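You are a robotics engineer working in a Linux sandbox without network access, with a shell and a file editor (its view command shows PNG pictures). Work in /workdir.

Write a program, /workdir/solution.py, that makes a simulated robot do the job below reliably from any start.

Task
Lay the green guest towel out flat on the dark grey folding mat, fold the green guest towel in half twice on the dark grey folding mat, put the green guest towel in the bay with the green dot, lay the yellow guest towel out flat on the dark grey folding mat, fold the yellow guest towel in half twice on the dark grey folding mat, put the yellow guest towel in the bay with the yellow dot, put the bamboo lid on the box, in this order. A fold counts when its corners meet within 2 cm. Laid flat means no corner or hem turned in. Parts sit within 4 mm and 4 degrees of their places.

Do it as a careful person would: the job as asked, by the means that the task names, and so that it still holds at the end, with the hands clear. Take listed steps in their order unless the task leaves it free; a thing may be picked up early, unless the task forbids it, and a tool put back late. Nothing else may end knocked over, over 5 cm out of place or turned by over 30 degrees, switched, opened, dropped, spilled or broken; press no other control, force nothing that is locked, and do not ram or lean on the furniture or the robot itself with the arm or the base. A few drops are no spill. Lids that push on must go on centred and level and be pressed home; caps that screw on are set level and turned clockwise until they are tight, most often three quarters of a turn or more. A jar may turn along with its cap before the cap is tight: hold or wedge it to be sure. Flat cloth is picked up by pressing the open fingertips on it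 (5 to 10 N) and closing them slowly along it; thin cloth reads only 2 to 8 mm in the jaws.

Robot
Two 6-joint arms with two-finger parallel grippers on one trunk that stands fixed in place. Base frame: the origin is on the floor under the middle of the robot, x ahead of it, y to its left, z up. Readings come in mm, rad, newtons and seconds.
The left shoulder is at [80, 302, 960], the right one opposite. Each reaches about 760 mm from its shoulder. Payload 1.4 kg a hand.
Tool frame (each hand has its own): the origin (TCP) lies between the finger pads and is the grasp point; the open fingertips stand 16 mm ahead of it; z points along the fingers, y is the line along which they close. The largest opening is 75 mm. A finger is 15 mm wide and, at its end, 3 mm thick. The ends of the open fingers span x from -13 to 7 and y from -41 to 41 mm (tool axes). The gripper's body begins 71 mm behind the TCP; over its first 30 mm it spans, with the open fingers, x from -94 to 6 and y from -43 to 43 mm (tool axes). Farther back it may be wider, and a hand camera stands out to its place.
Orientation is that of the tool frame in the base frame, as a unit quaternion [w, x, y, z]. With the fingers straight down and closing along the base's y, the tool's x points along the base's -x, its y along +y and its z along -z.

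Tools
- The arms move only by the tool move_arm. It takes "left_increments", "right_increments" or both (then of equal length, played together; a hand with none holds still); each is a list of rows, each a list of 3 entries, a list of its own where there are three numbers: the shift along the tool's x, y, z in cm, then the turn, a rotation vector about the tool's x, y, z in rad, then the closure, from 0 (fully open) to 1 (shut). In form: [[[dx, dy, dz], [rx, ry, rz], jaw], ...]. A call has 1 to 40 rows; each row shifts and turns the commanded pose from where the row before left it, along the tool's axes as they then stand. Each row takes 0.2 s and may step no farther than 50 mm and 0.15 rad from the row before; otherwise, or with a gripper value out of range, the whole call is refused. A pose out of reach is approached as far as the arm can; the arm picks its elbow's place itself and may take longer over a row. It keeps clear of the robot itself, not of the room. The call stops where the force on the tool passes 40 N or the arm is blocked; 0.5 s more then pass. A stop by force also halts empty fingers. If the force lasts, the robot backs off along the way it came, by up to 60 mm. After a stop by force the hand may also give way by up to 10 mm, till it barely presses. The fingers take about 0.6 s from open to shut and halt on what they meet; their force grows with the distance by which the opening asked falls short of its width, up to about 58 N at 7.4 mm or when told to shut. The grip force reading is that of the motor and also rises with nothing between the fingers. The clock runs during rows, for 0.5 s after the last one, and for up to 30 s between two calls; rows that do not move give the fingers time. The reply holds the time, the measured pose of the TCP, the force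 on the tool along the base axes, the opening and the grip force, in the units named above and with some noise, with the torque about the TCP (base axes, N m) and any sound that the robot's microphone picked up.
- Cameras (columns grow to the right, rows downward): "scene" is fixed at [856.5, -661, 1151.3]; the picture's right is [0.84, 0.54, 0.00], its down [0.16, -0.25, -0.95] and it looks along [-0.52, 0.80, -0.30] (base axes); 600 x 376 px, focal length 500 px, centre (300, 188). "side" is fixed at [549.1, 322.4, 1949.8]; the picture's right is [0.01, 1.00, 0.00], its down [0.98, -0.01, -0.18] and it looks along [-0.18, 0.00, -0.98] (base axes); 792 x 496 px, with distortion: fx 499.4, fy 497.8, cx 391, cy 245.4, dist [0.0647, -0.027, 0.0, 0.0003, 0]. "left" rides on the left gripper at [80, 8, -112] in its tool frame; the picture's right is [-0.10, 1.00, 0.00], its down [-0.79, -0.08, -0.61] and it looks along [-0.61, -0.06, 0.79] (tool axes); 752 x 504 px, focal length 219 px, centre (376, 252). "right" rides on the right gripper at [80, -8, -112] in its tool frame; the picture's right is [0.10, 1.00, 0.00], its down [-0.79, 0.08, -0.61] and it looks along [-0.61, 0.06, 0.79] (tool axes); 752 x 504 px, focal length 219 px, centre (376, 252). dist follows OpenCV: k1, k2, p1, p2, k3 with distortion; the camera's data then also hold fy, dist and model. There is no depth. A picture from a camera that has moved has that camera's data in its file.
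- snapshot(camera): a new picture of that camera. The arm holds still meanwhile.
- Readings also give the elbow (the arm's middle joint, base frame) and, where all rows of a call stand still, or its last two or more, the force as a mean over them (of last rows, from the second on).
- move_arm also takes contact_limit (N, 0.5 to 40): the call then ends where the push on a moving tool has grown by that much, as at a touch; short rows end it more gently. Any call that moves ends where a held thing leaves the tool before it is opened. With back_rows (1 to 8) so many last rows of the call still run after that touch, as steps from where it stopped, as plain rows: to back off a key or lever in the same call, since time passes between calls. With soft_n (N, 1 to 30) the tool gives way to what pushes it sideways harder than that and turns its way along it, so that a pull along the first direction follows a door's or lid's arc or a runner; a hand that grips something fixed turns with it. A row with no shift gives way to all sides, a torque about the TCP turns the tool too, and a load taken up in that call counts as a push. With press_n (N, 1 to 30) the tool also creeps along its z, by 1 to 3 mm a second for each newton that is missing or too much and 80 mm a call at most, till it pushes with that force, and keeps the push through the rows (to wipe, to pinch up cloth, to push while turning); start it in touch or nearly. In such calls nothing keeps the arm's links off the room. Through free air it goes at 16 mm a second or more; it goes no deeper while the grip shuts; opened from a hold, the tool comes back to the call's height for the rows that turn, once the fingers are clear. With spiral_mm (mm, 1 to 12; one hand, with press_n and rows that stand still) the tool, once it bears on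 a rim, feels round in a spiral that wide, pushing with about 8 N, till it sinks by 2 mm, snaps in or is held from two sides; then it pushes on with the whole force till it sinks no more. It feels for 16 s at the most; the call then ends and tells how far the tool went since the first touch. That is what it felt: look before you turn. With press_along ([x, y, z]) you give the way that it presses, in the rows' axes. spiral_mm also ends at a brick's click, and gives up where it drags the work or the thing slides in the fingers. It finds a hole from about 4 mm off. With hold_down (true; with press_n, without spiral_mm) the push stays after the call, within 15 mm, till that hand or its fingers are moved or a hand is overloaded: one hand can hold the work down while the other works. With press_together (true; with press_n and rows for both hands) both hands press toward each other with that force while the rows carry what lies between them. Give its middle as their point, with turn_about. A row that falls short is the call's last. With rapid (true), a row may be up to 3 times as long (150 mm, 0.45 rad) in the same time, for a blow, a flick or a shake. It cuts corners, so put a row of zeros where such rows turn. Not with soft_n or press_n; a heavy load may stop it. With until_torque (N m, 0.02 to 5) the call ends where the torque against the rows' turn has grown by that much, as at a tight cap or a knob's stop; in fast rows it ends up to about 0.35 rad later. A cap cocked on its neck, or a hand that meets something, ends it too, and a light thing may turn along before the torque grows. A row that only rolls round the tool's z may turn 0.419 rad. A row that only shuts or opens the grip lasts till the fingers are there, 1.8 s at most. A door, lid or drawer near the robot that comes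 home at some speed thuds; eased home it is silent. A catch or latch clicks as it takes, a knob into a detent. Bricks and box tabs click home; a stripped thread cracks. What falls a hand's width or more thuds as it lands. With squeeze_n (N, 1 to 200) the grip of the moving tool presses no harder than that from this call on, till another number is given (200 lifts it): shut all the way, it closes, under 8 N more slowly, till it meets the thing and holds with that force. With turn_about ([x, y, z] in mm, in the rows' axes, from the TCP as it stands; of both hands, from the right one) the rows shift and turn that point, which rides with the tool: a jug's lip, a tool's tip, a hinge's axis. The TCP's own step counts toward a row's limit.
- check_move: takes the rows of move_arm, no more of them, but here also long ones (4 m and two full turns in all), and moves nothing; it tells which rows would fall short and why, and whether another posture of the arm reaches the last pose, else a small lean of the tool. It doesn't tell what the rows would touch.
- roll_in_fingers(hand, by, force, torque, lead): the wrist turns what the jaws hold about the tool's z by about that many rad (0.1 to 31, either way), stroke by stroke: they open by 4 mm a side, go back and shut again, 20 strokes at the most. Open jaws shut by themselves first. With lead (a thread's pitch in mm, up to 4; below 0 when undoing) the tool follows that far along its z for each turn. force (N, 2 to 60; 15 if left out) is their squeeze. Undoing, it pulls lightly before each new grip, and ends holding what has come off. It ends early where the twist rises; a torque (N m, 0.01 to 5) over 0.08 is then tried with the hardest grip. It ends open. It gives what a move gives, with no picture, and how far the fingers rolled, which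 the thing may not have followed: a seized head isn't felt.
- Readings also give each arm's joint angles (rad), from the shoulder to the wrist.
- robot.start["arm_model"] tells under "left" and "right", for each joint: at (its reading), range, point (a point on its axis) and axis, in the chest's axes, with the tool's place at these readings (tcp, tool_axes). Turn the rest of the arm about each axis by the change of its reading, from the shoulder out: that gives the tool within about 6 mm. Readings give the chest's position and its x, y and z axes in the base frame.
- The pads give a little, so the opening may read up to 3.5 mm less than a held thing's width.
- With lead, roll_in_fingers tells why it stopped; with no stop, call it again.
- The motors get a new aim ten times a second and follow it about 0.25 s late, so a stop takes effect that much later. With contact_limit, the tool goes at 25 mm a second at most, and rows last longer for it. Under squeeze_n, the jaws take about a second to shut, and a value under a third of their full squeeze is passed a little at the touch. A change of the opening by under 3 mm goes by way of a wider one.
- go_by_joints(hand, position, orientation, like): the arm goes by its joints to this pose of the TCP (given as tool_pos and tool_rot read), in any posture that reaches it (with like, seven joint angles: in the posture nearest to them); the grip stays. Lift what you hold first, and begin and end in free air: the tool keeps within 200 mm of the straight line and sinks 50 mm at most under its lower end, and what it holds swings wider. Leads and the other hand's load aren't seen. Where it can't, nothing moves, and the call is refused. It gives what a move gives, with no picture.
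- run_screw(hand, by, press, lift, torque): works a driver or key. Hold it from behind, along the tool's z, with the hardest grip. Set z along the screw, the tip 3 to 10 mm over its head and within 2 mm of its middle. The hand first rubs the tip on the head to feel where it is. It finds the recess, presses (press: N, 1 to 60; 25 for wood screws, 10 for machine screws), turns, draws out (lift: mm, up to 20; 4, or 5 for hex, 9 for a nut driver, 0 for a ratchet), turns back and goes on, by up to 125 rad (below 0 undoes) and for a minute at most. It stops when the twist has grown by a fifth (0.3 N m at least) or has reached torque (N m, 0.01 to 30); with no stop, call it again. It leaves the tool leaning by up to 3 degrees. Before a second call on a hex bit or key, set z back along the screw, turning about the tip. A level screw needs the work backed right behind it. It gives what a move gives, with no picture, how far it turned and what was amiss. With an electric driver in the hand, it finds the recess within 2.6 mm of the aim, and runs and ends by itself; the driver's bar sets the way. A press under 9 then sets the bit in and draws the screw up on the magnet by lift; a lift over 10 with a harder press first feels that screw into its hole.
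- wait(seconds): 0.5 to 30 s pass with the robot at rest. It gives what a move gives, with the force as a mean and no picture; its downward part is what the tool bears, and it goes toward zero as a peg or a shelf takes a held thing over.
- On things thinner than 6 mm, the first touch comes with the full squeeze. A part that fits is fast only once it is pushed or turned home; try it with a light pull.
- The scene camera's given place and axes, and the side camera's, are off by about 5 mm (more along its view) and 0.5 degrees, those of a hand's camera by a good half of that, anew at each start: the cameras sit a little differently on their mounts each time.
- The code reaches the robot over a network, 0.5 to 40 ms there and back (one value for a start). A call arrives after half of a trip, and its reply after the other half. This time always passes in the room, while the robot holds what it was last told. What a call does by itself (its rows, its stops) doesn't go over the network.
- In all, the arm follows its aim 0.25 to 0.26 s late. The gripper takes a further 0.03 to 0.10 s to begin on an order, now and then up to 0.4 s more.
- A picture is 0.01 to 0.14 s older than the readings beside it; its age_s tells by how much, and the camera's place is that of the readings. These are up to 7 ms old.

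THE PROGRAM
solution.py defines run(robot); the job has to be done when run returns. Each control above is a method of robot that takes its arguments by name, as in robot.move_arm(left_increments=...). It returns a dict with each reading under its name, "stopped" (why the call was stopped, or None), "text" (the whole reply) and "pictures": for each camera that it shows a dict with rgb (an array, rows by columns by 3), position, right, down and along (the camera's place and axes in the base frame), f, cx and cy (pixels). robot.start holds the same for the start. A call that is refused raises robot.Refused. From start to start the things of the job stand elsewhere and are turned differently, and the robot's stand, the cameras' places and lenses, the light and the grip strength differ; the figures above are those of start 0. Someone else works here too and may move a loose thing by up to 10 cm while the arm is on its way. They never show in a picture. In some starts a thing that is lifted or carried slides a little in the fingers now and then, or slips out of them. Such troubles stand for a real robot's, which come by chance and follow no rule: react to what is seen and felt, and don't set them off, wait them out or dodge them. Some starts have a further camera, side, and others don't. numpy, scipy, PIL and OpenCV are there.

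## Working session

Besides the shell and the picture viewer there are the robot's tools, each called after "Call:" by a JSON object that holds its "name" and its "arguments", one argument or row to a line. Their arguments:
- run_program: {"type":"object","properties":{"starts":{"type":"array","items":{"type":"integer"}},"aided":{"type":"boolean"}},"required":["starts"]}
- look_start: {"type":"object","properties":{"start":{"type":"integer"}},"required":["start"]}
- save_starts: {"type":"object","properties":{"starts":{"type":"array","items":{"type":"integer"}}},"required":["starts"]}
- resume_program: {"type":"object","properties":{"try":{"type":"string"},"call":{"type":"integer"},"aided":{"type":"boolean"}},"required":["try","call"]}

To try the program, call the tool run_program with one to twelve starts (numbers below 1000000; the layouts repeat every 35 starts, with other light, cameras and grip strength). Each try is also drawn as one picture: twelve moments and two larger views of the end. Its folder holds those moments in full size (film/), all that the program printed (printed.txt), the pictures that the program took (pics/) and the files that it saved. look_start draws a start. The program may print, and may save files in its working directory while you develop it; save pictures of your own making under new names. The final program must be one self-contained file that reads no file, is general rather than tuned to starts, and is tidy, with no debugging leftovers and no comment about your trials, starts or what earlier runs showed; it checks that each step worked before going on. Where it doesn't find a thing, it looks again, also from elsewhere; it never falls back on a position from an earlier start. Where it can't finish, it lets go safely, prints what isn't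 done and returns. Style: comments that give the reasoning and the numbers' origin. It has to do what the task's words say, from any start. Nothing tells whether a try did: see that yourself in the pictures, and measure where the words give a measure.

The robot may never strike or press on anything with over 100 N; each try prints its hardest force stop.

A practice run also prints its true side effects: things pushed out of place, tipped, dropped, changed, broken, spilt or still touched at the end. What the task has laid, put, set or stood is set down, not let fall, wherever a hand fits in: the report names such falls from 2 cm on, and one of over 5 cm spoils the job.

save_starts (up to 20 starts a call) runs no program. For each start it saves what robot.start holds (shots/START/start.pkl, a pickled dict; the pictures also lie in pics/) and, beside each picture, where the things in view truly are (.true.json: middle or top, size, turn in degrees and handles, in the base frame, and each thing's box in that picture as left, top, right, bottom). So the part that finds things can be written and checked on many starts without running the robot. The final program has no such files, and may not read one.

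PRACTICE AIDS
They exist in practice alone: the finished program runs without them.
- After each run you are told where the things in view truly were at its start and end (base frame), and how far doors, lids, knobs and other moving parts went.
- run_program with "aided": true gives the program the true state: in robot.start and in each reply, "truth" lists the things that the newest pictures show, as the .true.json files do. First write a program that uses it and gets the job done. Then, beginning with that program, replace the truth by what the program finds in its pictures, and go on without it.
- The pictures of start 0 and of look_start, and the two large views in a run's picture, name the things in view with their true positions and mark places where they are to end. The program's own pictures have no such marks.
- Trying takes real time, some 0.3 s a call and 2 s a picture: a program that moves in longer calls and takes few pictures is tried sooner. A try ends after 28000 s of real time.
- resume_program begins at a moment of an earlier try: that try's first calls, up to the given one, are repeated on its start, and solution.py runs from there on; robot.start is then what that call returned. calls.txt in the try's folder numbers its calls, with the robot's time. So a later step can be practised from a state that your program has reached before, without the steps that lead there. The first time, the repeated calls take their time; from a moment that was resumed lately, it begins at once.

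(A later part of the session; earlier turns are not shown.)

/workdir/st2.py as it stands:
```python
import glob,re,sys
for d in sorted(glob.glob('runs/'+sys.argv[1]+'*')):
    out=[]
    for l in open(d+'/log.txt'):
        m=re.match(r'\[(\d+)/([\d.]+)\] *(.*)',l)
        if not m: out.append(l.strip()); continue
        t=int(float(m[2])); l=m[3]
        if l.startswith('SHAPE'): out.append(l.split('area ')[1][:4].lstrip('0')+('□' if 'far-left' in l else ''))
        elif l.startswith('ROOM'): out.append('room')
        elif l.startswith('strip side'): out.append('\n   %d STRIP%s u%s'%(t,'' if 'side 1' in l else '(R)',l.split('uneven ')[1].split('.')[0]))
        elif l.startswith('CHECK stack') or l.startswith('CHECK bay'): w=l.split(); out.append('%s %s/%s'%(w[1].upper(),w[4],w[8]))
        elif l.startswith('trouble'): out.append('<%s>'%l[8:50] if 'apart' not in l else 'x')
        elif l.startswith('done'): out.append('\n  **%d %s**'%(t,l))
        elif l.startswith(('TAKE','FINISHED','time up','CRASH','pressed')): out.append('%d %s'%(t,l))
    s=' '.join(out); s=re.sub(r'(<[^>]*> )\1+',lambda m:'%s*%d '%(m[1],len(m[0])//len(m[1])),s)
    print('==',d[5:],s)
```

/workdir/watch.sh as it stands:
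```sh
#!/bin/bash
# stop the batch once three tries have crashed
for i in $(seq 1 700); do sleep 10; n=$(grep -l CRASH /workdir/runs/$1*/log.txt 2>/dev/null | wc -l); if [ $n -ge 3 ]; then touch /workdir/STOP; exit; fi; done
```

```bash
cd /workdir && cat src/f_look.py src/a_base.py
```

```text
# ---------------------------------------------------------------------------------------------
# Looking round
# ---------------------------------------------------------------------------------------------

def aside(arm):
    """Where a hand waits: high on its own side, out of the other one's way."""
    p = vec(270, 360 * arm.side, 1000)
    return Way(p, arm.downward(p, 0, 0.2))


class Watcher(Body):
    """Knows where the mat, the box, the lid and the towels are."""

    def __init__(self, robot):
        super().__init__(robot)
        self.mat = self.work = self.box = self.lid = None
        self.places, self.outlines = {}, {}
        self.waiting = None         # the colour of a towel that lies on the mat until its turn comes
        self.obstacles = None

    @property
    def blocks(self):
        """What the hands must keep clear of."""
        return [block for block in (self.box, self.lid) if block] if self.obstacles is None else self.obstacles

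    @contextlib.contextmanager
    def among(self, blocks):
        """Keep clear of these blocks only, for a while."""
        self.obstacles = blocks
        try:
            yield
        finally:
            self.obstacles = None

    def look(self, arm):
        return placed_view(arm, self.hand_view(arm), self.mat)

    def get_bearings(self):
        """Find the mat, calibrate both arms on it, and find the box, the lid and the towels."""
        views = [self.hand_view(self.arms[HANDS.index(name)], picture) if name in HANDS else View(picture)
                 for name, picture in self.robot.start["pictures"].items()]
        for x, y, yaw in ((280, 200, -0.2), (280, 320, 0.5), (330, 130, -0.6)):
            self.move({arm: Way(p := vec(x, y * arm.side, 1020), arm.downward(p, yaw * arm.side, 0.3), OPEN)
                       for arm in self.arms}, rest=1)
            views += [self.hand_view(arm) for arm in self.arms]
            self.mat, support = find_mat(views)
            if support > 0.3:
                break
        else:
            raise Trouble("the mat was not found")
        self.work = self.choose_work()
        views = self.survey(self.work.p)
        # Unlike postures let the errors of the single joints be told apart.
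        for x, y, z, yaw, lean in ((-70, 130, 150, -1.3, 0.1), (30, 120, 190, -0.7, 0.5), (40, 160, 150, 0.3, 0.45),
                                   (-110, 230, 260, 0.3, 0.15)):
            self.move({arm: Way(p := arm.nearer(self.work.point(x, y * arm.side, z), 0.6),
                                arm.downward(p, self.work.yaw + yaw * arm.side, lean)) for arm in self.arms}, rest=1)
            views += [self.look(arm) for arm in self.arms]
        for side in (0, 1, -1):
            if side:
                views += self.survey(self.mat.point(0, 300 * side))
            with contextlib.suppress(Trouble):
                self.find_box_and_lid(views)
                break
        else:
            raise Trouble("the box and its lid were not found")
        for colour in COLOURS:
            self.places[colour] = self.mat.p
            with contextlib.suppress(Trouble):
                self.outline_in(views[:2], colour)

    def around_mat(self):
        return Block(self.mat.p, self.mat.yaw, self.mat.half + (110, 90), TABLE)

    def choose_work(self):
        """The square of the mat where each hand best reaches its side of a towel. The hands need 60 mm beside the box;
        while another towel waits, the square keeps to the box's half of the mat."""
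        def cost(square):
            reach = max(dist(square.point(x, 100 * arm.side), arm.foot) for arm in self.arms for x in (-100, 100))
            near = square.corners()[:, 0].min()
            tight = sum(max(0, 60 - block.gap(square.corners())) for block in self.blocks)
            crowded = max(0, 85 - self.mat.local(square.p)[1] * self.boxward(self.mat)) if self.waiting else 0
            return reach + 2 * max(0, 295 - near) + 2 * tight + 1.5 * crowded

        return min((Block(self.mat.point(x, y), self.mat.yaw + turn, (TOWEL / 2, TOWEL / 2), TABLE)
                    for x in range(-40, 41, 10) for y in range(-105, 106, 10) for turn in (0, -np.pi / 2, np.pi / 2)), key=cost)

    def boxward(self, block):
        """1 if the box stands to the left of that block, -1 if to its right."""
        return 1 if block.local(self.box.p)[1] > 0 else -1

    def whole_table(self):
        return Block(self.mat.p, self.mat.yaw, self.mat.half + (200, 400), TABLE)

    def find_box_and_lid(self, views):
        """Both are bamboo rectangles of one size; the box is the one with a green dot on its floor."""
        guess = find_case(views, self.whole_table(), BOX_SEEN, [self.mat])[0]
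        if max(green_dots(views, guess)) < 0.3:
            guess = find_case(views, self.whole_table(), BOX_SEEN, [self.mat, guess])[0]
        box = refine_case(views, Block(guess.p, guess.yaw, CASE, BOX_TOP), TABLE, 20)[0]
        dots = green_dots(views, box)
        if max(dots) < 0.3:
            raise Trouble("the box with its dots was not found")
        self.box = Block(box.p, box.yaw + np.pi * (dots[1] > dots[0]), CASE, BOX_TOP)        # green lies toward -x
        self.lid = self.lid_in(views, self.whole_table(), 0, [self.mat, self.box])

    def box_in(self, views):
        """The box near where it was last seen; its dots may be covered by now."""
        area = Block(self.box.p, self.box.yaw, (330, 250), TABLE)
        guess, score = find_case(views, area, BOX_SEEN)
        if score < 0.6:
            raise Trouble("the box was not found")
        yaw = self.box.yaw + wrap(guess.yaw - self.box.yaw, np.pi)
        box, doubt = refine_case(views, Block(guess.p, yaw, CASE, BOX_TOP), TABLE, 12)
        self.note("box", box, score, doubt)
        if doubt > 2.5:
            raise Trouble("the box's edges were not found")
        return box

    def lid_in(self, views, area, rise, without):
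        """The lid within an area; rise is the height of what it lies on."""
        guess, score = find_case(views, area, TABLE + rise + PLUG + PLATE, without, flat=True)
        lid, doubt = refine_case(views, guess, TABLE + rise + PLUG, 8)
        self.note("lid", lid, score, doubt)
        if score < 0.55 or doubt > 2.5:
            raise Trouble("the lid was not found")
        return lid

    def survey(self, target, turn=0.0, close=False):
        """A picture by each hand, which shows 240 mm round the target (close: 150 mm) short of the fingers."""
        height, back = (900, 10) if close else (1045, 92)
        ways = {}
        for arm in self.arms:
            yaw = self.work.yaw + turn - 0.2 * arm.side
            p = at(target, height) - back * heading(yaw) + 115 * arm.side * heading(self.work.yaw + np.pi / 2)
            p = arm.nearer(vec(max(p[0], 270), p[1], p[2]), 0.45)
            # The camera stands 110 mm behind and 85 mm over the TCP; the target is to show well short of the fingers.
            sight = np.arctan2((target - p) @ heading(yaw) + 110, p[2] + 85 - TABLE)
            ways[arm] = Way(p, arm.downward(p, yaw, np.clip(sight - 0.15, 0.2, 0.55)), OPEN, 0)
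        self.reach(ways)
        return [self.look(arm) for arm in self.arms]

    def peer(self, target, offset, height):
        """A picture of the target by whichever hand best holds its camera this high over a place offset from it."""
        eye = at(target + offset, TABLE + height)
        options = []
        for arm, turn, lean in itertools.product(self.arms, np.arange(-2.0, 2.1, 0.25), (-0.25, 0, 0.25)):
            with contextlib.suppress(Trouble):
                R = facing(arm.outward(eye) + turn, lean)
                for _ in range(2):
                    R = arm.leaned(eye - R @ Arm.CAMERA, R, room=0.2)
                p = eye - R @ Arm.CAMERA
                behind, beside, depth = (target - eye) @ R
                # The picture begins 0.19 rad short of the tool's z, and the fingers hide it from 0.55 rad on.
                seen = np.arctan2(-behind, depth)
                if -0.04 < seen < 0.42 and abs(beside) < 0.8 * depth and can_stand(arm, p, R, self.blocks, OPEN):
                    options.append((abs(seen - 0.25) + 0.1 * abs(turn) + dist(p, arm.foot) / 2000, arm, Way(p, R, OPEN, 0)))
        for _, arm, way in sorted(options, key=lambda option: option[0])[:12:2]:
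            if route := self.route({arm: way}):
                self.move(route, rest=1)
                return self.look(arm)
        raise Trouble("no camera can be held over the folded towel")

    def route(self, ways, then=()):
        """Waypoints through free air to these poses, after which the poses in then can follow; None if there are none.

        A hand that has no part in it is put aside. The arms go at once if they pass each other, else one makes way.
        """
        ways = {arm: ways.get(arm) or aside(arm) for arm in self.arms}
        high = {arm: Way(at(arm.goal[0], max(arm.goal[0][2], 880))) for arm in self.arms}
        routes = [{arm: [ways[arm]] for arm in self.arms}, {arm: [high[arm], ways[arm]] for arm in self.arms}]
        routes += [{arm: [high[arm], Way(), ways[arm], Way()], other: [high[other], aside(other), Way(), ways[other]]}
                   for arm, other in (self.arms, self.arms[::-1])]
        for route in routes:
            if self.allows({arm: route[arm] + [poses.get(arm, Way()) for poses in then] for arm in self.arms}):
                return route
        return None

    def reach(self, ways):
        route = self.route(ways)
        if route is None:
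            raise Trouble("no free way for the arms")
        self.move(route, rest=1)

    def towel(self, colour, close=False):
        """The towel's outline. If part of it is hidden, it is looked at from elsewhere as well."""
        views, shape = [], None
        clinging = dict.fromkeys(self.arms, 0)
        for turn, fallback in ((0, self.places[colour]), (0.35, self.mat.point(0, 130)), (-0.35, self.mat.point(0, -130))):
            views += self.survey(shape.middle if shape else fallback, turn, close and not turn)
            pair = [view.without(self.blocks if colour == "yellow" else ()) for view in views[-2:]]     # bamboo looks yellow
            for arm, view, second in zip(self.arms, pair, pair[::-1]):
                clinging[arm] += at_fingertip(arm, view, second, colour)
                if clinging[arm] == 2:
                    raise Snag(arm)
            if self.waiting not in (None, colour):
                with contextlib.suppress(Trouble):
                    self.outline_in(views, self.waiting)
            try:
                shape = self.outline_in(views, colour)
            except Trouble:
                continue
            if turn or (shape.whole and not any(clinging.values())):
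                return shape
        raise Lost(f"the {colour} towel was not found")

    def outline_in(self, views, colour):
        shape = towel_shape(views, colour, self.around_mat(), self.blocks)
        self.places[colour], self.outlines[colour] = shape.middle, shape.outline
        return shape

    def apart_from_other(self, colour, spot):
        """How far a spot is from the outline of the other towel; negative on that towel."""
        return min((-cv2.pointPolygonTest(np.float32(outline[:, :2]), tuple(spot[:2]), True)
                    for name, outline in self.outlines.items() if name != colour), default=np.inf)
import contextlib
import copy
import itertools

import cv2
import numpy as np
from scipy import ndimage
from scipy.spatial.transform import Rotation

UP = np.array([0.0, 0.0, 1.0])
FINGERS_DOWN = np.diag([-1.0, 1.0, -1.0])
HANDS = ("left", "right")
COLOURS = ("green", "yellow")

TABLE = 740.0                   # height of the work top; the calibration absorbs what it is off by
MAT = (185.0, 255.0)            # half depth and half width of the folding mat
TOWEL = 250.0                   # side of a guest towel
TIP = 18.0                      # the TCP stands this far over a surface that the fingertips touch
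OPEN = 75.0                     # largest opening of the jaws
PINCH_PUSH = 7.5                # N, the middle of the 5 to 10 N that picks up cloth
CASE = (173.0, 88.0)            # half length and half width of the box and of its lid
BAY = 85.0                      # from the middle of the box to that of a bay
BOX_FLOOR, BOX_TOP = TABLE + 6, TABLE + 55
BOX_SEEN = TABLE + 35           # the height at which views of the box's walls agree best
WALL = 8.0                      # thickness of the box's walls
PLUG, PLATE, KNOB = 8.0, 5.0, 22.0      # heights of the lid's parts, from below
SEAT = BOX_TOP - TABLE - PLUG           # how far the lid is over the table when it sits on the box


class Trouble(Exception):
    """A step could not be done; the text says which."""


class Slip(Trouble):
    """The fingers have missed or lost a towel."""


class Lost(Trouble):
    """A towel is nowhere on or round the mat."""


class Snag(Trouble):
    """A towel clings to a finger of this arm."""

    def __init__(self, arm):
        super().__init__(f"the towel clings to the {arm.name} hand")
        self.arm = arm


class Uneven(Trouble):
    """The corners of a folded towel lie too far apart; by these grips it can be opened again."""

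    def __init__(self, apart, grips):
        super().__init__(f"the towel's corners lie {apart:.0f} mm apart")
        self.grips = grips


def vec(*values):
    return np.array(values, float)


def at(point, z):
    """The point over (or under) this one at height z."""
    return vec(point[0], point[1], z)


def unit(v):
    return v / max(np.linalg.norm(v), 1e-9)


def dist(a, b):
    """Distance in the plane of the table."""
    return float(np.hypot(a[0] - b[0], a[1] - b[1]))


def bearing(v):
    return float(np.arctan2(v[1], v[0]))


def heading(angle):
    return vec(np.cos(angle), np.sin(angle), 0)


def wrap(angle, period=2 * np.pi):
    return (angle + period / 2) % period - period / 2


def rot(rotvec):
    return cv2.Rodrigues(np.asarray(rotvec, float))[0]


def rotvec(matrix):
    return Rotation.from_matrix(matrix).as_rotvec()


def facing(yaw, lean=0.0):
    """Fingers down and the camera looking along yaw; with lean the fingers point that way as well."""
    return rot(UP * yaw) @ rot([0, -lean, 0]) @ FINGERS_DOWN


def tipped(R, toward, angle):
    """R with the fingers swung from straight down toward a level direction."""
    return rot(np.cross(toward, UP) * angle) @ R


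def nudged(p, R, change):
    """The pose after a small shift (change[:3]) and turn (change[3:]), both in base axes."""
    return p + change[:3], rot(change[3:]) @ R


# ---------------------------------------------------------------------------------------------
# Arms
# ---------------------------------------------------------------------------------------------

class Arm:
    """One arm: its reach, what it was last told, and how far its readings are from the truth.

    Link lengths and joint ranges are those of robot.start["arm_model"].
    """

    UPPER, FORE, FORE_RISE, WRIST = 264.0, 252.2, 0.240, 74.0
    WRIST_TO_TCP = vec(44.0, 0, 166.3)
    CAMERA = vec(80.0, 0, -112.0)
    STIFFNESS = vec(80, 80, 80, 10, 10, 10) * 1000.0      # N mm per rad, from pressing on the table
    # Spread of the unknown errors: joint zeros, sag under the arm's weight, the arm's foot (which also
    # takes up the error of the first estimate of the mat), and the camera's mount.
    SPREAD = np.r_[[0.02, 0.03, 0.03, 0.04, 0.04, 0.04], [0.002, 0.002, 0.01, 0.01],
                   [12, 12, 4, 0.008, 0.008, 0.025], [2.5, 2.5, 2.5, 0.004, 0.004, 0.004]]

    def __init__(self, name, reply):
        self.name = name
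        self.side = 1 if name == "left" else -1
        self.foot = vec(60, 300 * self.side, 919)
        self.information = np.diag(self.SPREAD ** -2)
        self.errors = np.zeros(len(self.SPREAD))
        self.read(reply)
        self.jaw = 1 - self.width / OPEN
        self.resync()

    def read(self, reply):
        w, x, y, z = reply[self.name + "_tool_rot"]
        self.reading = vec(*reply[self.name + "_tool_pos"]), Rotation.from_quat([x, y, z, w]).as_matrix()
        self.width, self.squeeze = reply[self.name + "_grip_width"], reply[self.name + "_grip_force"]
        self.force = vec(*reply.get(self.name + "_mean force", reply[self.name + "_wrist_force"]))

    def resync(self):
        """Take the measured pose as the commanded one, as the robot does after a stop."""
        self.command = self.reading
        self.goal = self.pose
        self.push = 0.0
        self.trim = np.zeros(6)         # added to the commands to make up for the joints' friction

    def chain(self, p, R):
        """Joint points, joint axes, and the room (rad) left to the nearest joint limit; negative if out of reach."""
        wrist = p - R @ self.WRIST_TO_TCP
        out = unit(at(wrist - self.foot, 0))
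        across = vec(-out[1], out[0], 0)
        z = R[:, 2]
        pitch = np.arctan2(-z[2], z @ out)
        ahead = out * np.cos(pitch) - UP * np.sin(pitch)
        over = out * np.sin(pitch) + UP * np.cos(pitch)
        shoulder = at(self.foot, 960) + 20 * out
        hinge = wrist - self.WRIST * ahead
        span = hinge - shoulder
        length = np.linalg.norm(span)
        cos_bend = (length ** 2 - self.UPPER ** 2 - self.FORE ** 2) / (2 * self.UPPER * self.FORE)
        bend = np.arccos(np.clip(cos_bend, -1, 1))
        lean = np.arctan2(span @ out, span[2]) - np.arctan2(self.FORE * np.sin(bend),
                                                            self.UPPER + self.FORE * np.cos(bend))
        elbow = shoulder + self.UPPER * (out * np.sin(lean) + UP * np.cos(lean))
        flex = pitch - (lean + bend + self.FORE_RISE - np.pi / 2)
        roll = np.arctan2(R[:, 1] @ over, -R[:, 0] @ over)
        # The elbow is kept 0.3 rad short of straight, where the arm could no longer follow.
        room = min(bend - 0.3 - 4 * max(cos_bend - 1, 0), 2.8 - bend, 1.536 - abs(flex), 2.059 - abs(roll),
                   2.059 - lean, 1.536 - abs(np.arcsin(np.clip(z @ across, -1, 1))))
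        points = np.array([self.foot, shoulder, elbow, hinge, wrist, wrist])
        return points, np.array([UP, across, across, across, over, z]), room

    def jacobian(self, p, R):
        points, axes, _ = self.chain(p, R)
        return np.vstack([np.cross(axes, p - points).T, axes.T]), points, axes

    def error_terms(self, p, R):
        """How each unknown error moves the tool (all but the last six) and its camera (all of them)."""
        J, points, axes = self.jacobian(p, R)
        # Rough link masses (kg): they only give the sag its shape, its size is fitted.
        centres = np.array([points[1:3].mean(0), points[2:4].mean(0), points[3], (points[5] + p) / 2])
        weights = -9.81e-3 * np.outer([1.3, 1.0, 0.85, 0.7], UP)
        load = [np.cross(centres[j - 1:] - points[j], weights[j - 1:]).sum(0) @ axes[j] for j in range(1, 5)]
        foot = np.eye(6)
        foot[:3, 3:] = np.cross(np.eye(3), p - self.foot).T
        mount = np.kron(np.eye(2), R)
        mount[:3, 3:] = np.cross(R @ self.CAMERA, R.T).T
        return np.hstack([J, J[:, 1:5] * load, foot, mount])

    def tool_error(self, p, R):
        return self.error_terms(p, R)[:, :-6] @ self.errors[:-6]

    @property
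    def pose(self):
        """Where the tool truly is."""
        return nudged(*self.reading, self.tool_error(*self.reading))

    @property
    def tip(self):
        """The point between the fingertips."""
        p, R = self.pose
        return p + TIP * R[:, 2]

    def give(self):
        """By how many mm the hand gives way for each newton that pushes it up."""
        return float((self.jacobian(*self.reading)[0][2] ** 2 / self.STIFFNESS).sum())

    def as_read(self, p, R):
        """What the readings say when the tool truly is at this pose."""
        rough = nudged(p, R, -self.tool_error(p, R))
        return nudged(p, R, -self.tool_error(*rough))

    def learn(self, terms, change, information):
        """Kalman update with one measured error of the camera's pose."""
        weight = np.linalg.inv(np.linalg.inv(information) + np.diag(vec(0.6, 0.6, 0.6, 0.002, 0.002, 0.002) ** 2))
        self.information = self.information + terms.T @ weight @ terms
        self.errors = self.errors + np.linalg.solve(self.information,
                                                    terms.T @ weight @ (change - terms @ self.errors))

    def outward(self, p):
        return bearing(p[:2] - self.foot[:2])

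    def leaned(self, p, R, room=0.1):
        """R, leaned outward (or a little inward) no more than it takes to reach p."""
        error = self.tool_error(p, R)
        for angle in sorted(np.arange(-16, 57) * 0.025, key=abs):
            leaning = tipped(R, heading(self.outward(p)), angle)
            if self.chain(*nudged(p, leaning, -error))[2] >= room:
                return leaning
        raise Trouble(f"the {self.name} hand cannot reach {np.round(p)}")

    def nearer(self, p, lean):
        """p, drawn toward the shoulder until the hand reaches it with no more than this lean."""
        R = facing(self.outward(p), lean)
        while self.chain(p, R)[2] < 0.15 and dist(p, self.foot) > 300:
            p = p - 10 * heading(self.outward(p))
        return p

    def downward(self, p, yaw=None, lean=0.0):
        """facing(yaw, lean), by default away from the shoulder, and leaned further if p is out of reach."""
        return self.leaned(p, facing(self.outward(p) if yaw is None else yaw, lean))

    def command_for(self, p, R, push):
        """The command that brings the tool to this pose and has it bear down there with push (N)."""
        p, R = nudged(*self.as_read(p, R), self.trim)
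        if push:
            J = self.jacobian(p, R)[0]
            p, R = nudged(p, R, J @ (-push * J[2] / self.STIFFNESS))
        return p, R
```

```bash
cd /workdir && rm -f STOP && cp -r src src_066 && (nohup bash watch.sh 066 >/dev/null 2>&1 &) ; python -c "import dev"
```

```text
(no output)
```

Call:
{"name": "run_program", "arguments": {
  "starts": [141,143,145,149,151,153,157,159,162,167,170,173],
  "aided": true
}}

```text
start 141: the program ran to its end; ended at 473 s after 365 calls; force stops 1, the hardest at 40 N; side effects: towel green is still touched; picture: runs/066_start141/film.png
truly, at the start (base frame, mm): green guest towel middle [550.0, 56.0, 757.0], its own corners [[548.0, 107.0, 743.0], [473.0, 65.0, 743.0], [545.0, -64.0, 747.0], [672.0, 128.0, 773.0]], 43% lying open; dark grey folding mat top [465.0, -95.0, 740.0], turned -90.0 degrees; bay with the green dot top [385.0, 265.0, 746.0], turned -90.0 degrees; yellow guest towel middle [478.0, -231.0, 755.0], its own corners [[526.0, -221.0, 743.0], [435.0, -289.0, 743.0], [467.0, -175.0, 748.0], [574.0, -119.0, 743.0]], 43% lying open; bay with the yellow dot top [555.0, 265.0, 746.0], turned -90.0 degrees; bamboo lid middle [443.0, -422.0, 758.0], turned -89.0 degrees; bamboo towel box middle [470.0, 265.0, 767.0], turned -90.0 degrees
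truly, at the end (base frame, mm): green guest towel middle [386.0, -11.0, 749.0], its own corners [[543.0, 9.0, 744.0], [368.0, -180.0, 743.0], [392.0, -41.0, 747.0], [394.0, 137.0, 763.0]], 64% lying open; dark grey folding mat top [465.0, -95.0, 740.0], turned -90.0 degrees; bay with the green dot top [385.0, 265.0, 746.0], turned -90.0 degrees; yellow guest towel middle [350.0, -276.0, 753.0], its own corners [[418.0, -319.0, 756.0], [482.0, -307.0, 743.0], [421.0, -312.0, 755.0], [310.0, -335.0, 757.0]], 39% lying open; bay with the yellow dot top [555.0, 265.0, 746.0], turned -90.0 degrees; bamboo lid middle [443.0, -422.0, 758.0], turned -89.0 degrees; bamboo towel box middle [470.0, 265.0, 767.0], turned -90.0 degrees

start 143: the program ran to its end; ended at 535 s after 423 calls; force stops 0; side effects: towel green is still touched; picture: runs/066_start143/film.png
truly, at the start (base frame, mm): green guest towel middle [510.0, 51.0, 758.0], its own corners [[507.0, 103.0, 743.0], [435.0, 56.0, 743.0], [516.0, -71.0, 748.0], [623.0, 131.0, 774.0]], 42% lying open; dark grey folding mat top [465.0, -95.0, 740.0], turned -90.0 degrees; bay with the green dot top [385.0, 265.0, 746.0], turned -90.0 degrees; yellow guest towel middle [393.0, -231.0, 753.0], its own corners [[449.0, -231.0, 743.0], [353.0, -294.0, 743.0], [272.0, -146.0, 743.0], [517.0, -138.0, 743.0]], 56% lying open; bay with the yellow dot top [555.0, 265.0, 746.0], turned -90.0 degrees; bamboo lid middle [474.0, -419.0, 758.0], turned -95.0 degrees; bamboo towel box middle [470.0, 265.0, 767.0], turned -90.0 degrees
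truly, at the end (base frame, mm): green guest towel middle [488.0, 1.0, 756.0], its own corners [[560.0, -109.0, 744.0], [472.0, 36.0, 781.0], [550.0, 101.0, 743.0], [529.0, 112.0, 743.0]], 35% lying open; dark grey folding mat top [465.0, -95.0, 740.0], turned -90.0 degrees; bay with the green dot top [385.0, 265.0, 746.0], turned -90.0 degrees; yellow guest towel middle [443.0, -296.0, 754.0], its own corners [[630.0, -309.0, 743.0], [396.0, -266.0, 744.0], [281.0, -249.0, 758.0], [403.0, -263.0, 743.0]], 46% lying open; bay with the yellow dot top [555.0, 265.0, 746.0], turned -90.0 degrees; bamboo lid middle [474.0, -419.0, 758.0], turned -95.0 degrees; bamboo towel box middle [470.0, 265.0, 767.0], turned -90.0 degrees; blue t-shirt middle [777.0, -328.0, 780.0], its own corners (two of the hem, then the upper outer ends) [[788.0, -325.0, 789.0], [744.0, -466.0, 781.0], [789.0, -357.0, 840.0], [635.0, -231.0, 743.0]], the middle of its top edge [681.0, -315.0, 760.0], 15% lying open; red t-shirt middle [480.0, 528.0, 770.0], its own corners (two of the hem, then the upper outer ends) [[432.0, 693.0, 750.0], [497.0, 608.0, 810.0], [608.0, 571.0, 751.0], [381.0, 621.0, 782.0]], the middle of its top edge [543.0, 378.0, 752.0], 19% lying open

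start 145: the program ran to its end; ended at 507 s after 412 calls; force stops 0; side effects: none; picture: runs/066_start145/film.png
truly, at the start (base frame, mm): green guest towel middle [414.0, 118.0, 758.0], its own corners [[424.0, 165.0, 743.0], [341.0, 141.0, 743.0], [383.0, 7.0, 743.0], [542.0, 162.0, 776.0]], 41% lying open; dark grey folding mat top [415.0, -45.0, 740.0], turned -90.0 degrees; bay with the green dot top [335.0, 315.0, 746.0], turned -90.0 degrees; yellow guest towel middle [397.0, -193.0, 754.0], its own corners [[445.0, -187.0, 743.0], [353.0, -251.0, 744.0], [390.0, -141.0, 748.0], [508.0, -83.0, 743.0]], 47% lying open; bay with the yellow dot top [505.0, 315.0, 746.0], turned -90.0 degrees; bamboo lid middle [421.0, -426.0, 758.0], turned -91.0 degrees; bamboo towel box middle [420.0, 315.0, 767.0], turned -90.0 degrees; red t-shirt middle [430.0, 578.0, 770.0], its own corners (two of the hem, then the upper outer ends) [[383.0, 743.0, 750.0], [447.0, 658.0, 810.0], [558.0, 621.0, 751.0], [331.0, 671.0, 782.0]], the middle of its top edge [493.0, 428.0, 752.0], 19% lying open
truly, at the end (base frame, mm): green guest towel middle [433.0, 38.0, 747.0], its own corners [[507.0, 157.0, 744.0], [482.0, -98.0, 744.0], [495.0, -85.0, 746.0], [479.0, 170.0, 758.0]], 51% lying open; dark grey folding mat top [415.0, -45.0, 740.0], turned -90.0 degrees; bay with the green dot top [335.0, 315.0, 746.0], turned -90.0 degrees; yellow guest towel middle [360.0, -256.0, 757.0], its own corners [[377.0, -232.0, 752.0], [478.0, -241.0, 749.0], [360.0, -174.0, 743.0], [305.0, -191.0, 744.0]], 33% lying open; bay with the yellow dot top [505.0, 315.0, 746.0], turned -90.0 degrees; bamboo lid middle [421.0, -426.0, 758.0], turned -91.0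 degrees; bamboo towel box middle [420.0, 315.0, 767.0], turned -90.0 degrees; blue t-shirt middle [727.0, -278.0, 780.0], its own corners (two of the hem, then the upper outer ends) [[738.0, -275.0, 789.0], [694.0, -416.0, 781.0], [739.0, -307.0, 840.0], [586.0, -181.0, 743.0]], the middle of its top edge [632.0, -266.0, 764.0], 15% lying open; red t-shirt middle [430.0, 578.0, 770.0], its own corners (two of the hem, then the upper outer ends) [[383.0, 743.0, 750.0], [447.0, 658.0, 810.0], [558.0, 621.0, 751.0], [331.0, 671.0, 782.0]], the middle of its top edge [493.0, 428.0, 752.0], 19% lying open

start 149: the program ran to its end; ended at 484 s after 348 calls; force stops 0; side effects: none; picture: runs/066_start149/film.png
truly, at the start (base frame, mm): green guest towel middle [454.0, 20.0, 757.0], its own corners [[458.0, 72.0, 743.0], [380.0, 33.0, 743.0], [445.0, -99.0, 748.0], [581.0, 86.0, 773.0]], 43% lying open; dark grey folding mat top [415.0, -145.0, 740.0], turned -90.0 degrees; bay with the green dot top [335.0, 215.0, 746.0], turned -90.0 degrees; yellow guest towel middle [390.0, -273.0, 754.0], its own corners [[437.0, -267.0, 743.0], [345.0, -332.0, 743.0], [371.0, -238.0, 766.0], [513.0, -179.0, 743.0]], 49% lying open; bay with the yellow dot top [505.0, 215.0, 746.0], turned -90.0 degrees; bamboo lid middle [412.0, -467.0, 758.0], turned -92.0 degrees; bamboo towel box middle [420.0, 215.0, 767.0], turned -90.0 degrees
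truly, at the end (base frame, mm): green guest towel middle [420.0, -56.0, 743.0], its own corners [[299.0, -188.0, 744.0], [292.0, 71.0, 743.0], [546.0, 72.0, 744.0], [550.0, -180.0, 744.0]], 97% lying open; dark grey folding mat top [415.0, -145.0, 740.0], turned -90.0 degrees; bay with the green dot top [335.0, 215.0, 746.0], turned -90.0 degrees; yellow guest towel middle [376.0, -350.0, 759.0], its own corners [[396.0, -327.0, 749.0], [522.0, -341.0, 746.0], [383.0, -265.0, 747.0], [266.0, -300.0, 743.0]], 37% lying open; bay with the yellow dot top [505.0, 215.0, 746.0], turned -90.0 degrees; bamboo lid middle [412.0, -467.0, 758.0], turned -92.0 degrees; bamboo towel box middle [420.0, 215.0, 767.0], turned -90.0 degrees; blue t-shirt middle [727.0, -378.0, 780.0], its own corners (two of the hem, then the upper outer ends) [[738.0, -375.0, 789.0], [694.0, -516.0, 781.0], [738.0, -407.0, 841.0], [585.0, -281.0, 743.0]], the middle of its top edge [631.0, -366.0, 767.0], 15% lying open; red t-shirt middle [430.0, 478.0, 770.0], its own corners (two of the hem, then the upper outer ends) [[382.0, 643.0, 750.0], [447.0, 558.0, 810.0], [558.0, 521.0, 751.0], [331.0, 571.0, 782.0]], the middle of its top edge [493.0, 328.0, 752.0], 19% lying open

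start 151: the program ran to its end; ended at 483 s after 344 calls; force stops 0; side effects: none; picture: runs/066_start151/film.png
truly, at the start (base frame, mm): green guest towel middle [378.0, 5.0, 757.0], its own corners [[380.0, 58.0, 743.0], [303.0, 19.0, 743.0], [376.0, -122.0, 747.0], [505.0, 75.0, 771.0]], 44% lying open; dark grey folding mat top [365.0, -145.0, 740.0], turned -90.0 degrees; bay with the green dot top [285.0, 215.0, 746.0], turned -90.0 degrees; yellow guest towel middle [383.0, -280.0, 755.0], its own corners [[421.0, -269.0, 743.0], [344.0, -345.0, 743.0], [360.0, -255.0, 774.0], [494.0, -174.0, 743.0]], 47% lying open; bay with the yellow dot top [455.0, 215.0, 746.0], turned -90.0 degrees; bamboo lid middle [365.0, -499.0, 758.0], turned -94.0 degrees; bamboo towel box middle [370.0, 215.0, 767.0], turned -90.0 degrees
truly, at the end (base frame, mm): green guest towel middle [273.0, 205.0, 763.0], its own corners [[357.0, 167.0, 759.0], [354.0, 174.0, 763.0], [332.0, 161.0, 749.0], [336.0, 156.0, 757.0]], 25% lying open; dark grey folding mat top [365.0, -145.0, 740.0], turned -90.0 degrees; yellow guest towel middle [408.0, -83.0, 743.0], its own corners [[293.0, -217.0, 743.0], [276.0, 39.0, 743.0], [530.0, 45.0, 743.0], [543.0, -203.0, 743.0]], 98% lying open; bay with the yellow dot top [455.0, 215.0, 746.0], turned -90.0 degrees; bamboo lid middle [365.0, -499.0, 758.0], turned -94.0 degrees; bamboo towel box middle [370.0, 215.0, 767.0], turned -90.0 degrees; blue t-shirt middle [676.0, -378.0, 780.0], its own corners (two of the hem, then the upper outer ends) [[687.0, -375.0, 789.0], [644.0, -517.0, 780.0], [684.0, -407.0, 838.0], [535.0, -281.0, 742.0]], the middle of its top edge [579.0, -366.0, 760.0], 15% lying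 open

start 153: the program ran to its end; ended at 553 s after 389 calls; force stops 0; side effects: towel yellow is still touched; picture: runs/066_start153/film.png
truly, at the start (base frame, mm): green guest towel middle [478.0, 158.0, 757.0], its own corners [[480.0, 210.0, 743.0], [404.0, 170.0, 743.0], [477.0, 32.0, 747.0], [601.0, 229.0, 772.0]], 43% lying open; dark grey folding mat top [465.0, 5.0, 740.0], turned -90.0 degrees; bay with the green dot top [385.0, 365.0, 746.0], turned -90.0 degrees; yellow guest towel middle [425.0, -130.0, 756.0], its own corners [[469.0, -132.0, 743.0], [359.0, -173.0, 743.0], [411.0, -109.0, 771.0], [568.0, -73.0, 743.0]], 46% lying open; bay with the yellow dot top [555.0, 365.0, 746.0], turned -90.0 degrees; bamboo lid middle [450.0, -359.0, 758.0], turned -86.0 degrees; bamboo towel box middle [470.0, 365.0, 767.0], turned -90.0 degrees
truly, at the end (base frame, mm): green guest towel middle [380.0, 364.0, 759.0], its own corners [[438.0, 416.0, 775.0], [444.0, 419.0, 750.0], [441.0, 424.0, 755.0], [449.0, 421.0, 764.0]], 27% lying open; dark grey folding mat top [465.0, 5.0, 740.0], turned -90.0 degrees; bay with the green dot top [385.0, 365.0, 746.0], turned -90.0 degrees; yellow guest towel middle [342.0, -66.0, 750.0], its own corners [[408.0, 45.0, 743.0], [315.0, -194.0, 744.0], [373.0, -38.0, 777.0], [475.0, -36.0, 749.0]], 45% lying open; bay with the yellow dot top [555.0, 365.0, 746.0], turned -90.0 degrees; bamboo lid middle [450.0, -359.0, 758.0], turned -86.0 degrees; bamboo towel box middle [470.0, 365.0, 767.0], turned -90.0 degrees; red t-shirt middle [480.0, 628.0, 770.0], its own corners (two of the hem, then the upper outer ends) [[433.0, 793.0, 750.0], [497.0, 708.0, 810.0], [608.0, 671.0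, 751.0], [381.0, 721.0, 782.0]], the middle of its top edge [543.0, 478.0, 752.0], 19% lying open

start 157: the program ran to its end; ended at 475 s after 356 calls; force stops 0; side effects: none; picture: runs/066_start157/film.png
truly, at the start (base frame, mm): green guest towel middle [416.0, 131.0, 757.0], its own corners [[420.0, 181.0, 743.0], [345.0, 143.0, 743.0], [408.0, 9.0, 744.0], [537.0, 198.0, 774.0]], 42% lying open; dark grey folding mat top [415.0, -45.0, 740.0], turned -90.0 degrees; bay with the green dot top [335.0, 315.0, 746.0], turned -90.0 degrees; yellow guest towel middle [394.0, -178.0, 756.0], its own corners [[425.0, -160.0, 743.0], [358.0, -239.0, 743.0], [393.0, -113.0, 770.0], [520.0, -107.0, 743.0]], 43% lying open; bay with the yellow dot top [505.0, 315.0, 746.0], turned -90.0 degrees; bamboo lid middle [436.0, -383.0, 758.0], turned -88.0 degrees; bamboo towel box middle [420.0, 315.0, 767.0], turned -90.0 degrees
truly, at the end (base frame, mm): green guest towel middle [347.0, 66.0, 756.0], its own corners [[338.0, 98.0, 743.0], [405.0, -13.0, 746.0], [422.0, 52.0, 750.0], [278.0, 162.0, 743.0]], 41% lying open; dark grey folding mat top [415.0, -45.0, 740.0], turned -90.0 degrees; bay with the green dot top [335.0, 315.0, 746.0], turned -90.0 degrees; yellow guest towel middle [358.0, -260.0, 756.0], its own corners [[414.0, -240.0, 750.0], [498.0, -226.0, 746.0], [423.0, -218.0, 751.0], [323.0, -217.0, 764.0]], 43% lying open; bay with the yellow dot top [505.0, 315.0, 746.0], turned -90.0 degrees; bamboo lid middle [436.0, -383.0, 758.0], turned -88.0 degrees; bamboo towel box middle [420.0, 315.0, 767.0], turned -90.0 degrees; blue t-shirt middle [727.0, -278.0, 780.0], its own corners (two of the hem, then the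 upper outer ends) [[738.0, -275.0, 789.0], [694.0, -416.0, 781.0], [739.0, -307.0, 840.0], [586.0, -181.0, 743.0]], the middle of its top edge [631.0, -266.0, 767.0], 15% lying open

start 159: the program ran to its end; ended at 528 s after 418 calls; force stops 1, the hardest at 40 N; side effects: towel yellow is still touched; picture: runs/066_start159/film.png
truly, at the start (base frame, mm): green guest towel middle [492.0, 115.0, 764.0], its own corners [[492.0, 156.0, 743.0], [421.0, 104.0, 743.0], [453.0, 132.0, 778.0], [601.0, 194.0, 755.0]], 28% lying open; dark grey folding mat top [465.0, -45.0, 740.0], turned -90.0 degrees; bay with the green dot top [385.0, 315.0, 746.0], turned -90.0 degrees; yellow guest towel middle [428.0, -187.0, 754.0], its own corners [[478.0, -178.0, 743.0], [388.0, -248.0, 744.0], [413.0, -118.0, 748.0], [530.0, -79.0, 743.0]], 45% lying open; bay with the yellow dot top [555.0, 315.0, 746.0], turned -90.0 degrees; bamboo lid middle [479.0, -394.0, 758.0], turned -89.0 degrees; bamboo towel box middle [470.0, 315.0, 767.0], turned -90.0 degrees
truly, at the end (base frame, mm): green guest towel middle [384.0, 319.0, 758.0], its own corners [[443.0, 365.0, 773.0], [449.0, 377.0, 749.0], [443.0, 385.0, 753.0], [450.0, 380.0, 760.0]], 27% lying open; dark grey folding mat top [465.0, -45.0, 740.0], turned -90.0 degrees; bay with the green dot top [385.0, 315.0, 746.0], turned -90.0 degrees; yellow guest towel middle [382.0, 27.0, 748.0], its own corners [[458.0, 139.0, 743.0], [466.0, -120.0, 743.0], [480.0, 17.0, 750.0], [331.0, 119.0, 790.0]], 54% lying open; bay with the yellow dot top [555.0, 315.0, 746.0], turned -90.0 degrees; bamboo lid middle [479.0, -394.0, 758.0], turned -89.0 degrees; bamboo towel box middle [470.0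, 315.0, 767.0], turned -90.0 degrees

start 162: the program ran to its end; ended at 500 s after 372 calls; force stops 0; side effects: none; picture: runs/066_start162/film.png
truly, at the start (base frame, mm): green guest towel middle [409.0, 10.0, 759.0], its own corners [[401.0, 69.0, 743.0], [335.0, 14.0, 743.0], [418.0, -115.0, 743.0], [508.0, 90.0, 780.0]], 40% lying open; dark grey folding mat top [415.0, -145.0, 740.0], turned -90.0 degrees; bay with the green dot top [335.0, 215.0, 746.0], turned -90.0 degrees; yellow guest towel middle [352.0, -264.0, 755.0], its own corners [[401.0, -254.0, 743.0], [311.0, -317.0, 744.0], [340.0, -199.0, 749.0], [460.0, -174.0, 743.0]], 43% lying open; bay with the yellow dot top [505.0, 215.0, 746.0], turned -90.0 degrees; bamboo lid middle [416.0, -468.0, 758.0], turned -91.0 degrees; bamboo towel box middle [420.0, 215.0, 767.0], turned -90.0 degrees
truly, at the end (base frame, mm): green guest towel middle [340.0, 239.0, 762.0], its own corners [[366.0, 154.0, 761.0], [413.0, 207.0, 752.0], [373.0, 166.0, 749.0], [371.0, 152.0, 754.0]], 26% lying open; dark grey folding mat top [415.0, -145.0, 740.0], turned -90.0 degrees; bay with the green dot top [335.0, 215.0, 746.0], turned -90.0 degrees; yellow guest towel middle [430.0, -45.0, 746.0], its own corners [[490.0, 77.0, 743.0], [467.0, 93.0, 743.0], [508.0, -159.0, 743.0], [484.0, -179.0, 752.0]], 52% lying open; bay with the yellow dot top [505.0, 215.0, 746.0], turned -90.0 degrees; bamboo lid middle [416.0, -468.0, 758.0], turned -91.0 degrees; red t-shirt middle [430.0, 478.0, 770.0], its own corners (two of the hem, then the upper outer ends) [[382.0, 643.0, 750.0], [447.0, 558.0, 810.0], [558.0, 521.0, 751.0], [331.0, 571.0, 782.0]], the middle of its top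 edge [493.0, 328.0, 752.0], 19% lying open; bamboo towel box middle [420.0, 215.0, 767.0], turned -90.0 degrees; blue t-shirt middle [727.0, -378.0, 780.0], its own corners (two of the hem, then the upper outer ends) [[738.0, -375.0, 789.0], [694.0, -516.0, 781.0], [739.0, -406.0, 840.0], [585.0, -281.0, 743.0]], the middle of its top edge [631.0, -366.0, 768.0], 15% lying open

start 167: the program ran to its end; ended at 511 s after 378 calls; force stops 0; side effects: towel green is still touched; picture: runs/066_start167/film.png
truly, at the start (base frame, mm): green guest towel middle [481.0, 4.0, 759.0], its own corners [[471.0, 62.0, 743.0], [408.0, 4.0, 743.0], [500.0, -111.0, 744.0], [572.0, 95.0, 778.0]], 41% lying open; dark grey folding mat top [415.0, -145.0, 740.0], turned -90.0 degrees; bay with the green dot top [335.0, 215.0, 746.0], turned -90.0 degrees; yellow guest towel middle [436.0, -268.0, 754.0], its own corners [[478.0, -261.0, 743.0], [387.0, -335.0, 743.0], [411.0, -242.0, 771.0], [558.0, -174.0, 743.0]], 49% lying open; bay with the yellow dot top [505.0, 215.0, 746.0], turned -90.0 degrees; bamboo lid middle [432.0, -514.0, 758.0], turned -92.0 degrees; bamboo towel box middle [420.0, 215.0, 767.0], turned -90.0 degrees
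truly, at the end (base frame, mm): green guest towel middle [487.0, -60.0, 750.0], its own corners [[438.0, 75.0, 743.0], [428.0, -168.0, 743.0], [460.0, -175.0, 743.0], [492.0, 79.0, 745.0]], 53% lying open; dark grey folding mat top [415.0, -145.0, 740.0], turned -90.0 degrees; bay with the green dot top [335.0, 215.0, 746.0], turned -90.0 degrees; yellow guest towel middle [359.0, -320.0, 751.0], its own corners [[439.0, -321.0, 751.0], [498.0, -315.0, 747.0], [438.0, -268.0, 768.0], [343.0, -318.0, 775.0]], 45% lying open; bay with the yellow dot top [505.0, 215.0, 746.0], turned -90.0 degrees; bamboo lid middle [432.0, -514.0, 758.0], turned -92.0 degrees; bamboo towel box middle [420.0, 215.0, 767.0], turned -90.0 degrees; blue t-shirt middle [727.0, -378.0, 780.0], its own corners (two of the hem, then the upper outer ends) [[738.0, -375.0, 789.0], [694.0, -516.0, 781.0], [739.0, -407.0, 840.0], [585.0, -281.0, 743.0]], the middle of its top edge [632.0, -366.0, 767.0], 15% lying open; red t-shirt middle [430.0, 478.0, 770.0], its own corners (two of the hem, then the upper outer ends) [[382.0, 643.0, 750.0], [447.0, 558.0, 810.0], [558.0, 521.0, 751.0], [331.0, 571.0, 782.0]], the middle of its top edge [493.0, 328.0, 752.0], 19% lying open

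start 170: the program ran to its end; ended at 479 s after 383 calls; force stops 1, the hardest at 40 N; side effects: towel yellow is still touched; picture: runs/066_start170/film.png
truly, at the start (base frame, mm): green guest towel middle [425.0, 20.0, 757.0], its own corners [[433.0, 71.0, 743.0], [354.0, 40.0, 743.0], [407.0, -98.0, 744.0], [549.0, 79.0, 774.0]], 41% lying open; dark grey folding mat top [415.0, -145.0, 740.0], turned -90.0 degrees; bay with the green dot top [335.0, 215.0, 746.0], turned -90.0 degrees; yellow guest towel middle [440.0, -286.0, 754.0], its own corners [[489.0, -283.0, 743.0], [389.0, -336.0, 743.0], [432.0, -223.0, 748.0], [549.0, -176.0, 744.0]], 47% lying open; bay with the yellow dot top [505.0, 215.0, 746.0], turned -90.0 degrees; bamboo lid middle [418.0, -502.0, 758.0], turned -80.0 degrees; bamboo towel box middle [420.0, 215.0, 767.0], turned -90.0 degrees
truly, at the end (base frame, mm): green guest towel middle [347.0, 240.0, 765.0], its own corners [[370.0, 160.0, 760.0], [401.0, 197.0, 749.0], [369.0, 163.0, 749.0], [373.0, 148.0, 751.0]], 24% lying open; dark grey folding mat top [415.0, -145.0, 740.0], turned -90.0 degrees; bay with the green dot top [335.0, 215.0, 746.0], turned -90.0 degrees; yellow guest towel middle [436.0, -62.0, 746.0], its own corners [[555.0, -171.0, 743.0], [517.0, 62.0, 742.0], [315.0, 63.0, 743.0], [319.0, -195.0, 743.0]], 84% lying open; bay with the yellow dot top [505.0, 215.0, 746.0], turned -90.0 degrees; bamboo lid middle [418.0, -502.0, 758.0], turned -80.0 degrees; bamboo towel box middle [420.0, 215.0, 767.0], turned -90.0 degrees; blue t-shirt middle [727.0, -378.0, 780.0], its own corners (two of the hem, then the upper outer ends) [[738.0, -375.0, 789.0], [694.0, -516.0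, 781.0], [738.0, -407.0, 841.0], [585.0, -281.0, 743.0]], the middle of its top edge [631.0, -366.0, 768.0], 15% lying open; red t-shirt middle [430.0, 478.0, 770.0], its own corners (two of the hem, then the upper outer ends) [[382.0, 643.0, 750.0], [447.0, 558.0, 810.0], [558.0, 521.0, 751.0], [331.0, 571.0, 782.0]], the middle of its top edge [493.0, 328.0, 752.0], 19% lying open

start 173: the program ran to its end; ended at 543 s after 426 calls; force stops 1, the hardest at 40 N; side effects: towel green is still touched; picture: runs/066_start173/film.png
truly, at the start (base frame, mm): green guest towel middle [545.0, 66.0, 757.0], its own corners [[544.0, 118.0, 743.0], [469.0, 74.0, 743.0], [546.0, -59.0, 747.0], [664.0, 143.0, 774.0]], 43% lying open; dark grey folding mat top [465.0, -95.0, 740.0], turned -90.0 degrees; bay with the green dot top [385.0, 265.0, 746.0], turned -90.0 degrees; yellow guest towel middle [430.0, -192.0, 754.0], its own corners [[481.0, -187.0, 743.0], [385.0, -244.0, 743.0], [418.0, -122.0, 749.0], [539.0, -84.0, 743.0]], 46% lying open; bay with the yellow dot top [555.0, 265.0, 746.0], turned -90.0 degrees; bamboo lid middle [479.0, -436.0, 758.0], turned -95.0 degrees; bamboo towel box middle [470.0, 265.0, 767.0], turned -90.0 degrees
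truly, at the end (base frame, mm): green guest towel middle [439.0, 35.0, 753.0], its own corners [[499.0, 71.0, 785.0], [503.0, 87.0, 744.0], [496.0, 96.0, 752.0], [509.0, 87.0, 777.0]], 27% lying open; dark grey folding mat top [465.0, -95.0, 740.0], turned -90.0 degrees; bay with the green dot top [385.0, 265.0, 746.0], turned -90.0 degrees; yellow guest towel middle [371.0, -273.0, 753.0], its own corners [[442.0, -292.0, 749.0], [515.0, -291.0, 747.0], [444.0, -285.0, 751.0], [348.0, -273.0, 774.0]], 43% lying open; bay with the yellow dot top [555.0, 265.0, 746.0], turned -90.0 degrees; bamboo lid middle [479.0, -436.0, 758.0], turned -95.0 degrees; bamboo towel box middle [470.0, 265.0, 767.0], turned -90.0 degrees
```

```bash
cd /workdir && python st2.py 066 2>&1 | cut -c1-900
```

```text
== 066_start141 .46 room .46 room .46 1.05□ 1.07□ 
   149 STRIP u16 x 1.05□ 
   222 STRIP u15 STACK 15/20 BAY 21/21 x 288 TAKE OUT .48 <the towel is not in the fingers> .41 .52 .79 <a move ended early: stopped in row 13 (rig> .29 473 time up
== 066_start143 .45 room .45 1.02□ 1.04□ 1.07□ 
   178 STRIP u31 x 1.00□ 1.02□ 1.02□ 1.02□ 1.04□ 1.00 1.04□ 
   370 STRIP u15 STACK 17/19 BAY 15/179 <a layer of the towel hangs over the rim of> 436 TAKE OUT .42 <a move ended early: stopped in row 6 (left> .48 534 time up
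== 066_start145 .44 room .44 1.01 1.04□ 1.07□ 
   185 STRIP u17 x 1.03□ 
   257 STRIP u17 x .98□ .99□ .99□ .91 1.02□ 1.04□ <no hand reaches the towel> 1.04□ 1.04□ 1.07□ 
   500 STRIP u31 x 506 time up
== 066_start149 .47 room .47 1.05□ 1.07□ 
   125 STRIP(R) u19 x 1.04□ 
   213 STRIP(R) u26 x 1.04□ 
   296 STRIP(R) u15 STACK 20/21 x .47 1.04□ 1.07□ 
   447 STRIP(R) u18 x 483 time up
== 066_start151 .48 room .48 1.04□ 1.07□ 
   140 STRIP(R) u17 x 1.03 1.00□ 1.05□ 1.07□ 
   282 STRIP(R) u14 STACK 9/18 BAY 5/26 
  **356 done green** .40 .47 .74 483 time up
== 066_start153 .46 room .46 1.00□ 1.06□ 
   141 STRIP u17 x 1.04□ 1.07□ 
   229 STRIP u16 STACK 34/35 x .49 .91 1.05□ 
   431 STRIP u15 STACK 14/16 BAY 13/12 
  **498 done green** .19 .29 552 time up
== 066_start157 .45 room .45 1.02□ 1.07□ 1.07□ 
   166 STRIP u19 x .68 .78 .63 .80 .81 .62 .78 <a move ended early: stopped in row 8 (righ> .26 .43 475 time up
== 066_start159 .26 room .28 room .28 .49 .69 .94□ 1.07□ 
   203 STRIP u15 STACK 18/19 BAY 18/20 
  **267 done green** .38 .41 1.01□ 1.05□ 
   383 STRIP u21 x 1.01□ 
   466 STRIP u15 STACK 28/27 x 528 time up
== 066_start162 .44 room .44 1.05□ 
   137 STRIP(R) u19 x 1.07□ 
   216 STRIP(R) u14 STACK 17/17 BAY 7/71 
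  **284 done green** .24 .47 .33 .50 .99□ 1.02□ 1.07□ 498 time up
== 066_start167 .43 room .43 1.04□ 1.06□ 
   155 STRIP(R) u26 x 1.06□ 
   231 STRIP(R) u18 x 1.05□ 
   307 STRIP(R) u24 x 1.03□ 1.06□ 
   395 STRIP(R) u20 x <a move ended early: stopped in row 2 (left> .30 .48 .60 510 time up
== 066_start170 .45 room .45 room .45 1.05□ 1.07□ 
   144 STRIP(R) u23 x .94□ 1.00□ 1.00□ .99□ 1.00□ 1.08□ 
   323 STRIP(R) u16 STACK 18/20 BAY 12/56 
  **392 done green** .40 .68 478 time up
== 066_start173 .46 room .46 1.04□ 1.08□ 
   132 STRIP u16 x 1.01□ 1.08□ 
   215 STRIP u15 STACK 16/21 BAY 9/168 <a layer of the towel hangs over the rim of> 287 TAKE OUT .61 .88 1.05□ 
   428 STRIP u19 x 1.04□ 1.05□ 
   522 STRIP u15 542 time up
```

```bash
cd /workdir && for r in 064 065 066; do for d in $(ls -d runs/${r}_* | head -4); do python - "$d" <<'E'
import re,sys
import numpy as np
L=[tuple(map(float,m.groups())) for l in open(sys.argv[1]+'/log.txt') if (m:=re.match(r'\[(\d+)/([\d.]+)\]',l))]
A=np.array(L); T=np.arange(0,A[-1,0]+1,400); s=np.interp(T,A[:,0],A[:,1])
print(sys.argv[1],np.round(400/np.maximum(np.diff(s),1),1))
E
done; done; nproc; uptime
```

```text
runs/064_start14 [5.3 2.6]
runs/064_start20 [3.7 2.5]
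runs/064_start25 [3.5 2.4]
runs/064_start3 [3.8 2.3]
runs/065_start107 [3.5 2.6 2.3 2.9 2.4 2.3 1.8]
runs/065_start110 [4.  3.4 3.3 3.6]
runs/065_start114 [4.9 2.6 2.7 2.7 2.6 2.7 2.7]
runs/065_start116 [3.6 3.4 3.1 3.5]
runs/066_start141 [5.8 5.7 7.2 4.1 6.8 8.3 8.6]
runs/066_start143 [7.3 5.4 7.  4.  4.3 7.  6.5]
runs/066_start145 [6.9 7.3 5.5 4.7 5.  6.6 7.2]
runs/066_start149 [14.8  6.9  6.8  4.8  4.1  9.7  5.3]
2
 03:26:05 up 19:57,  0 users,  load average: 0.16, 0.14, 0.18
```

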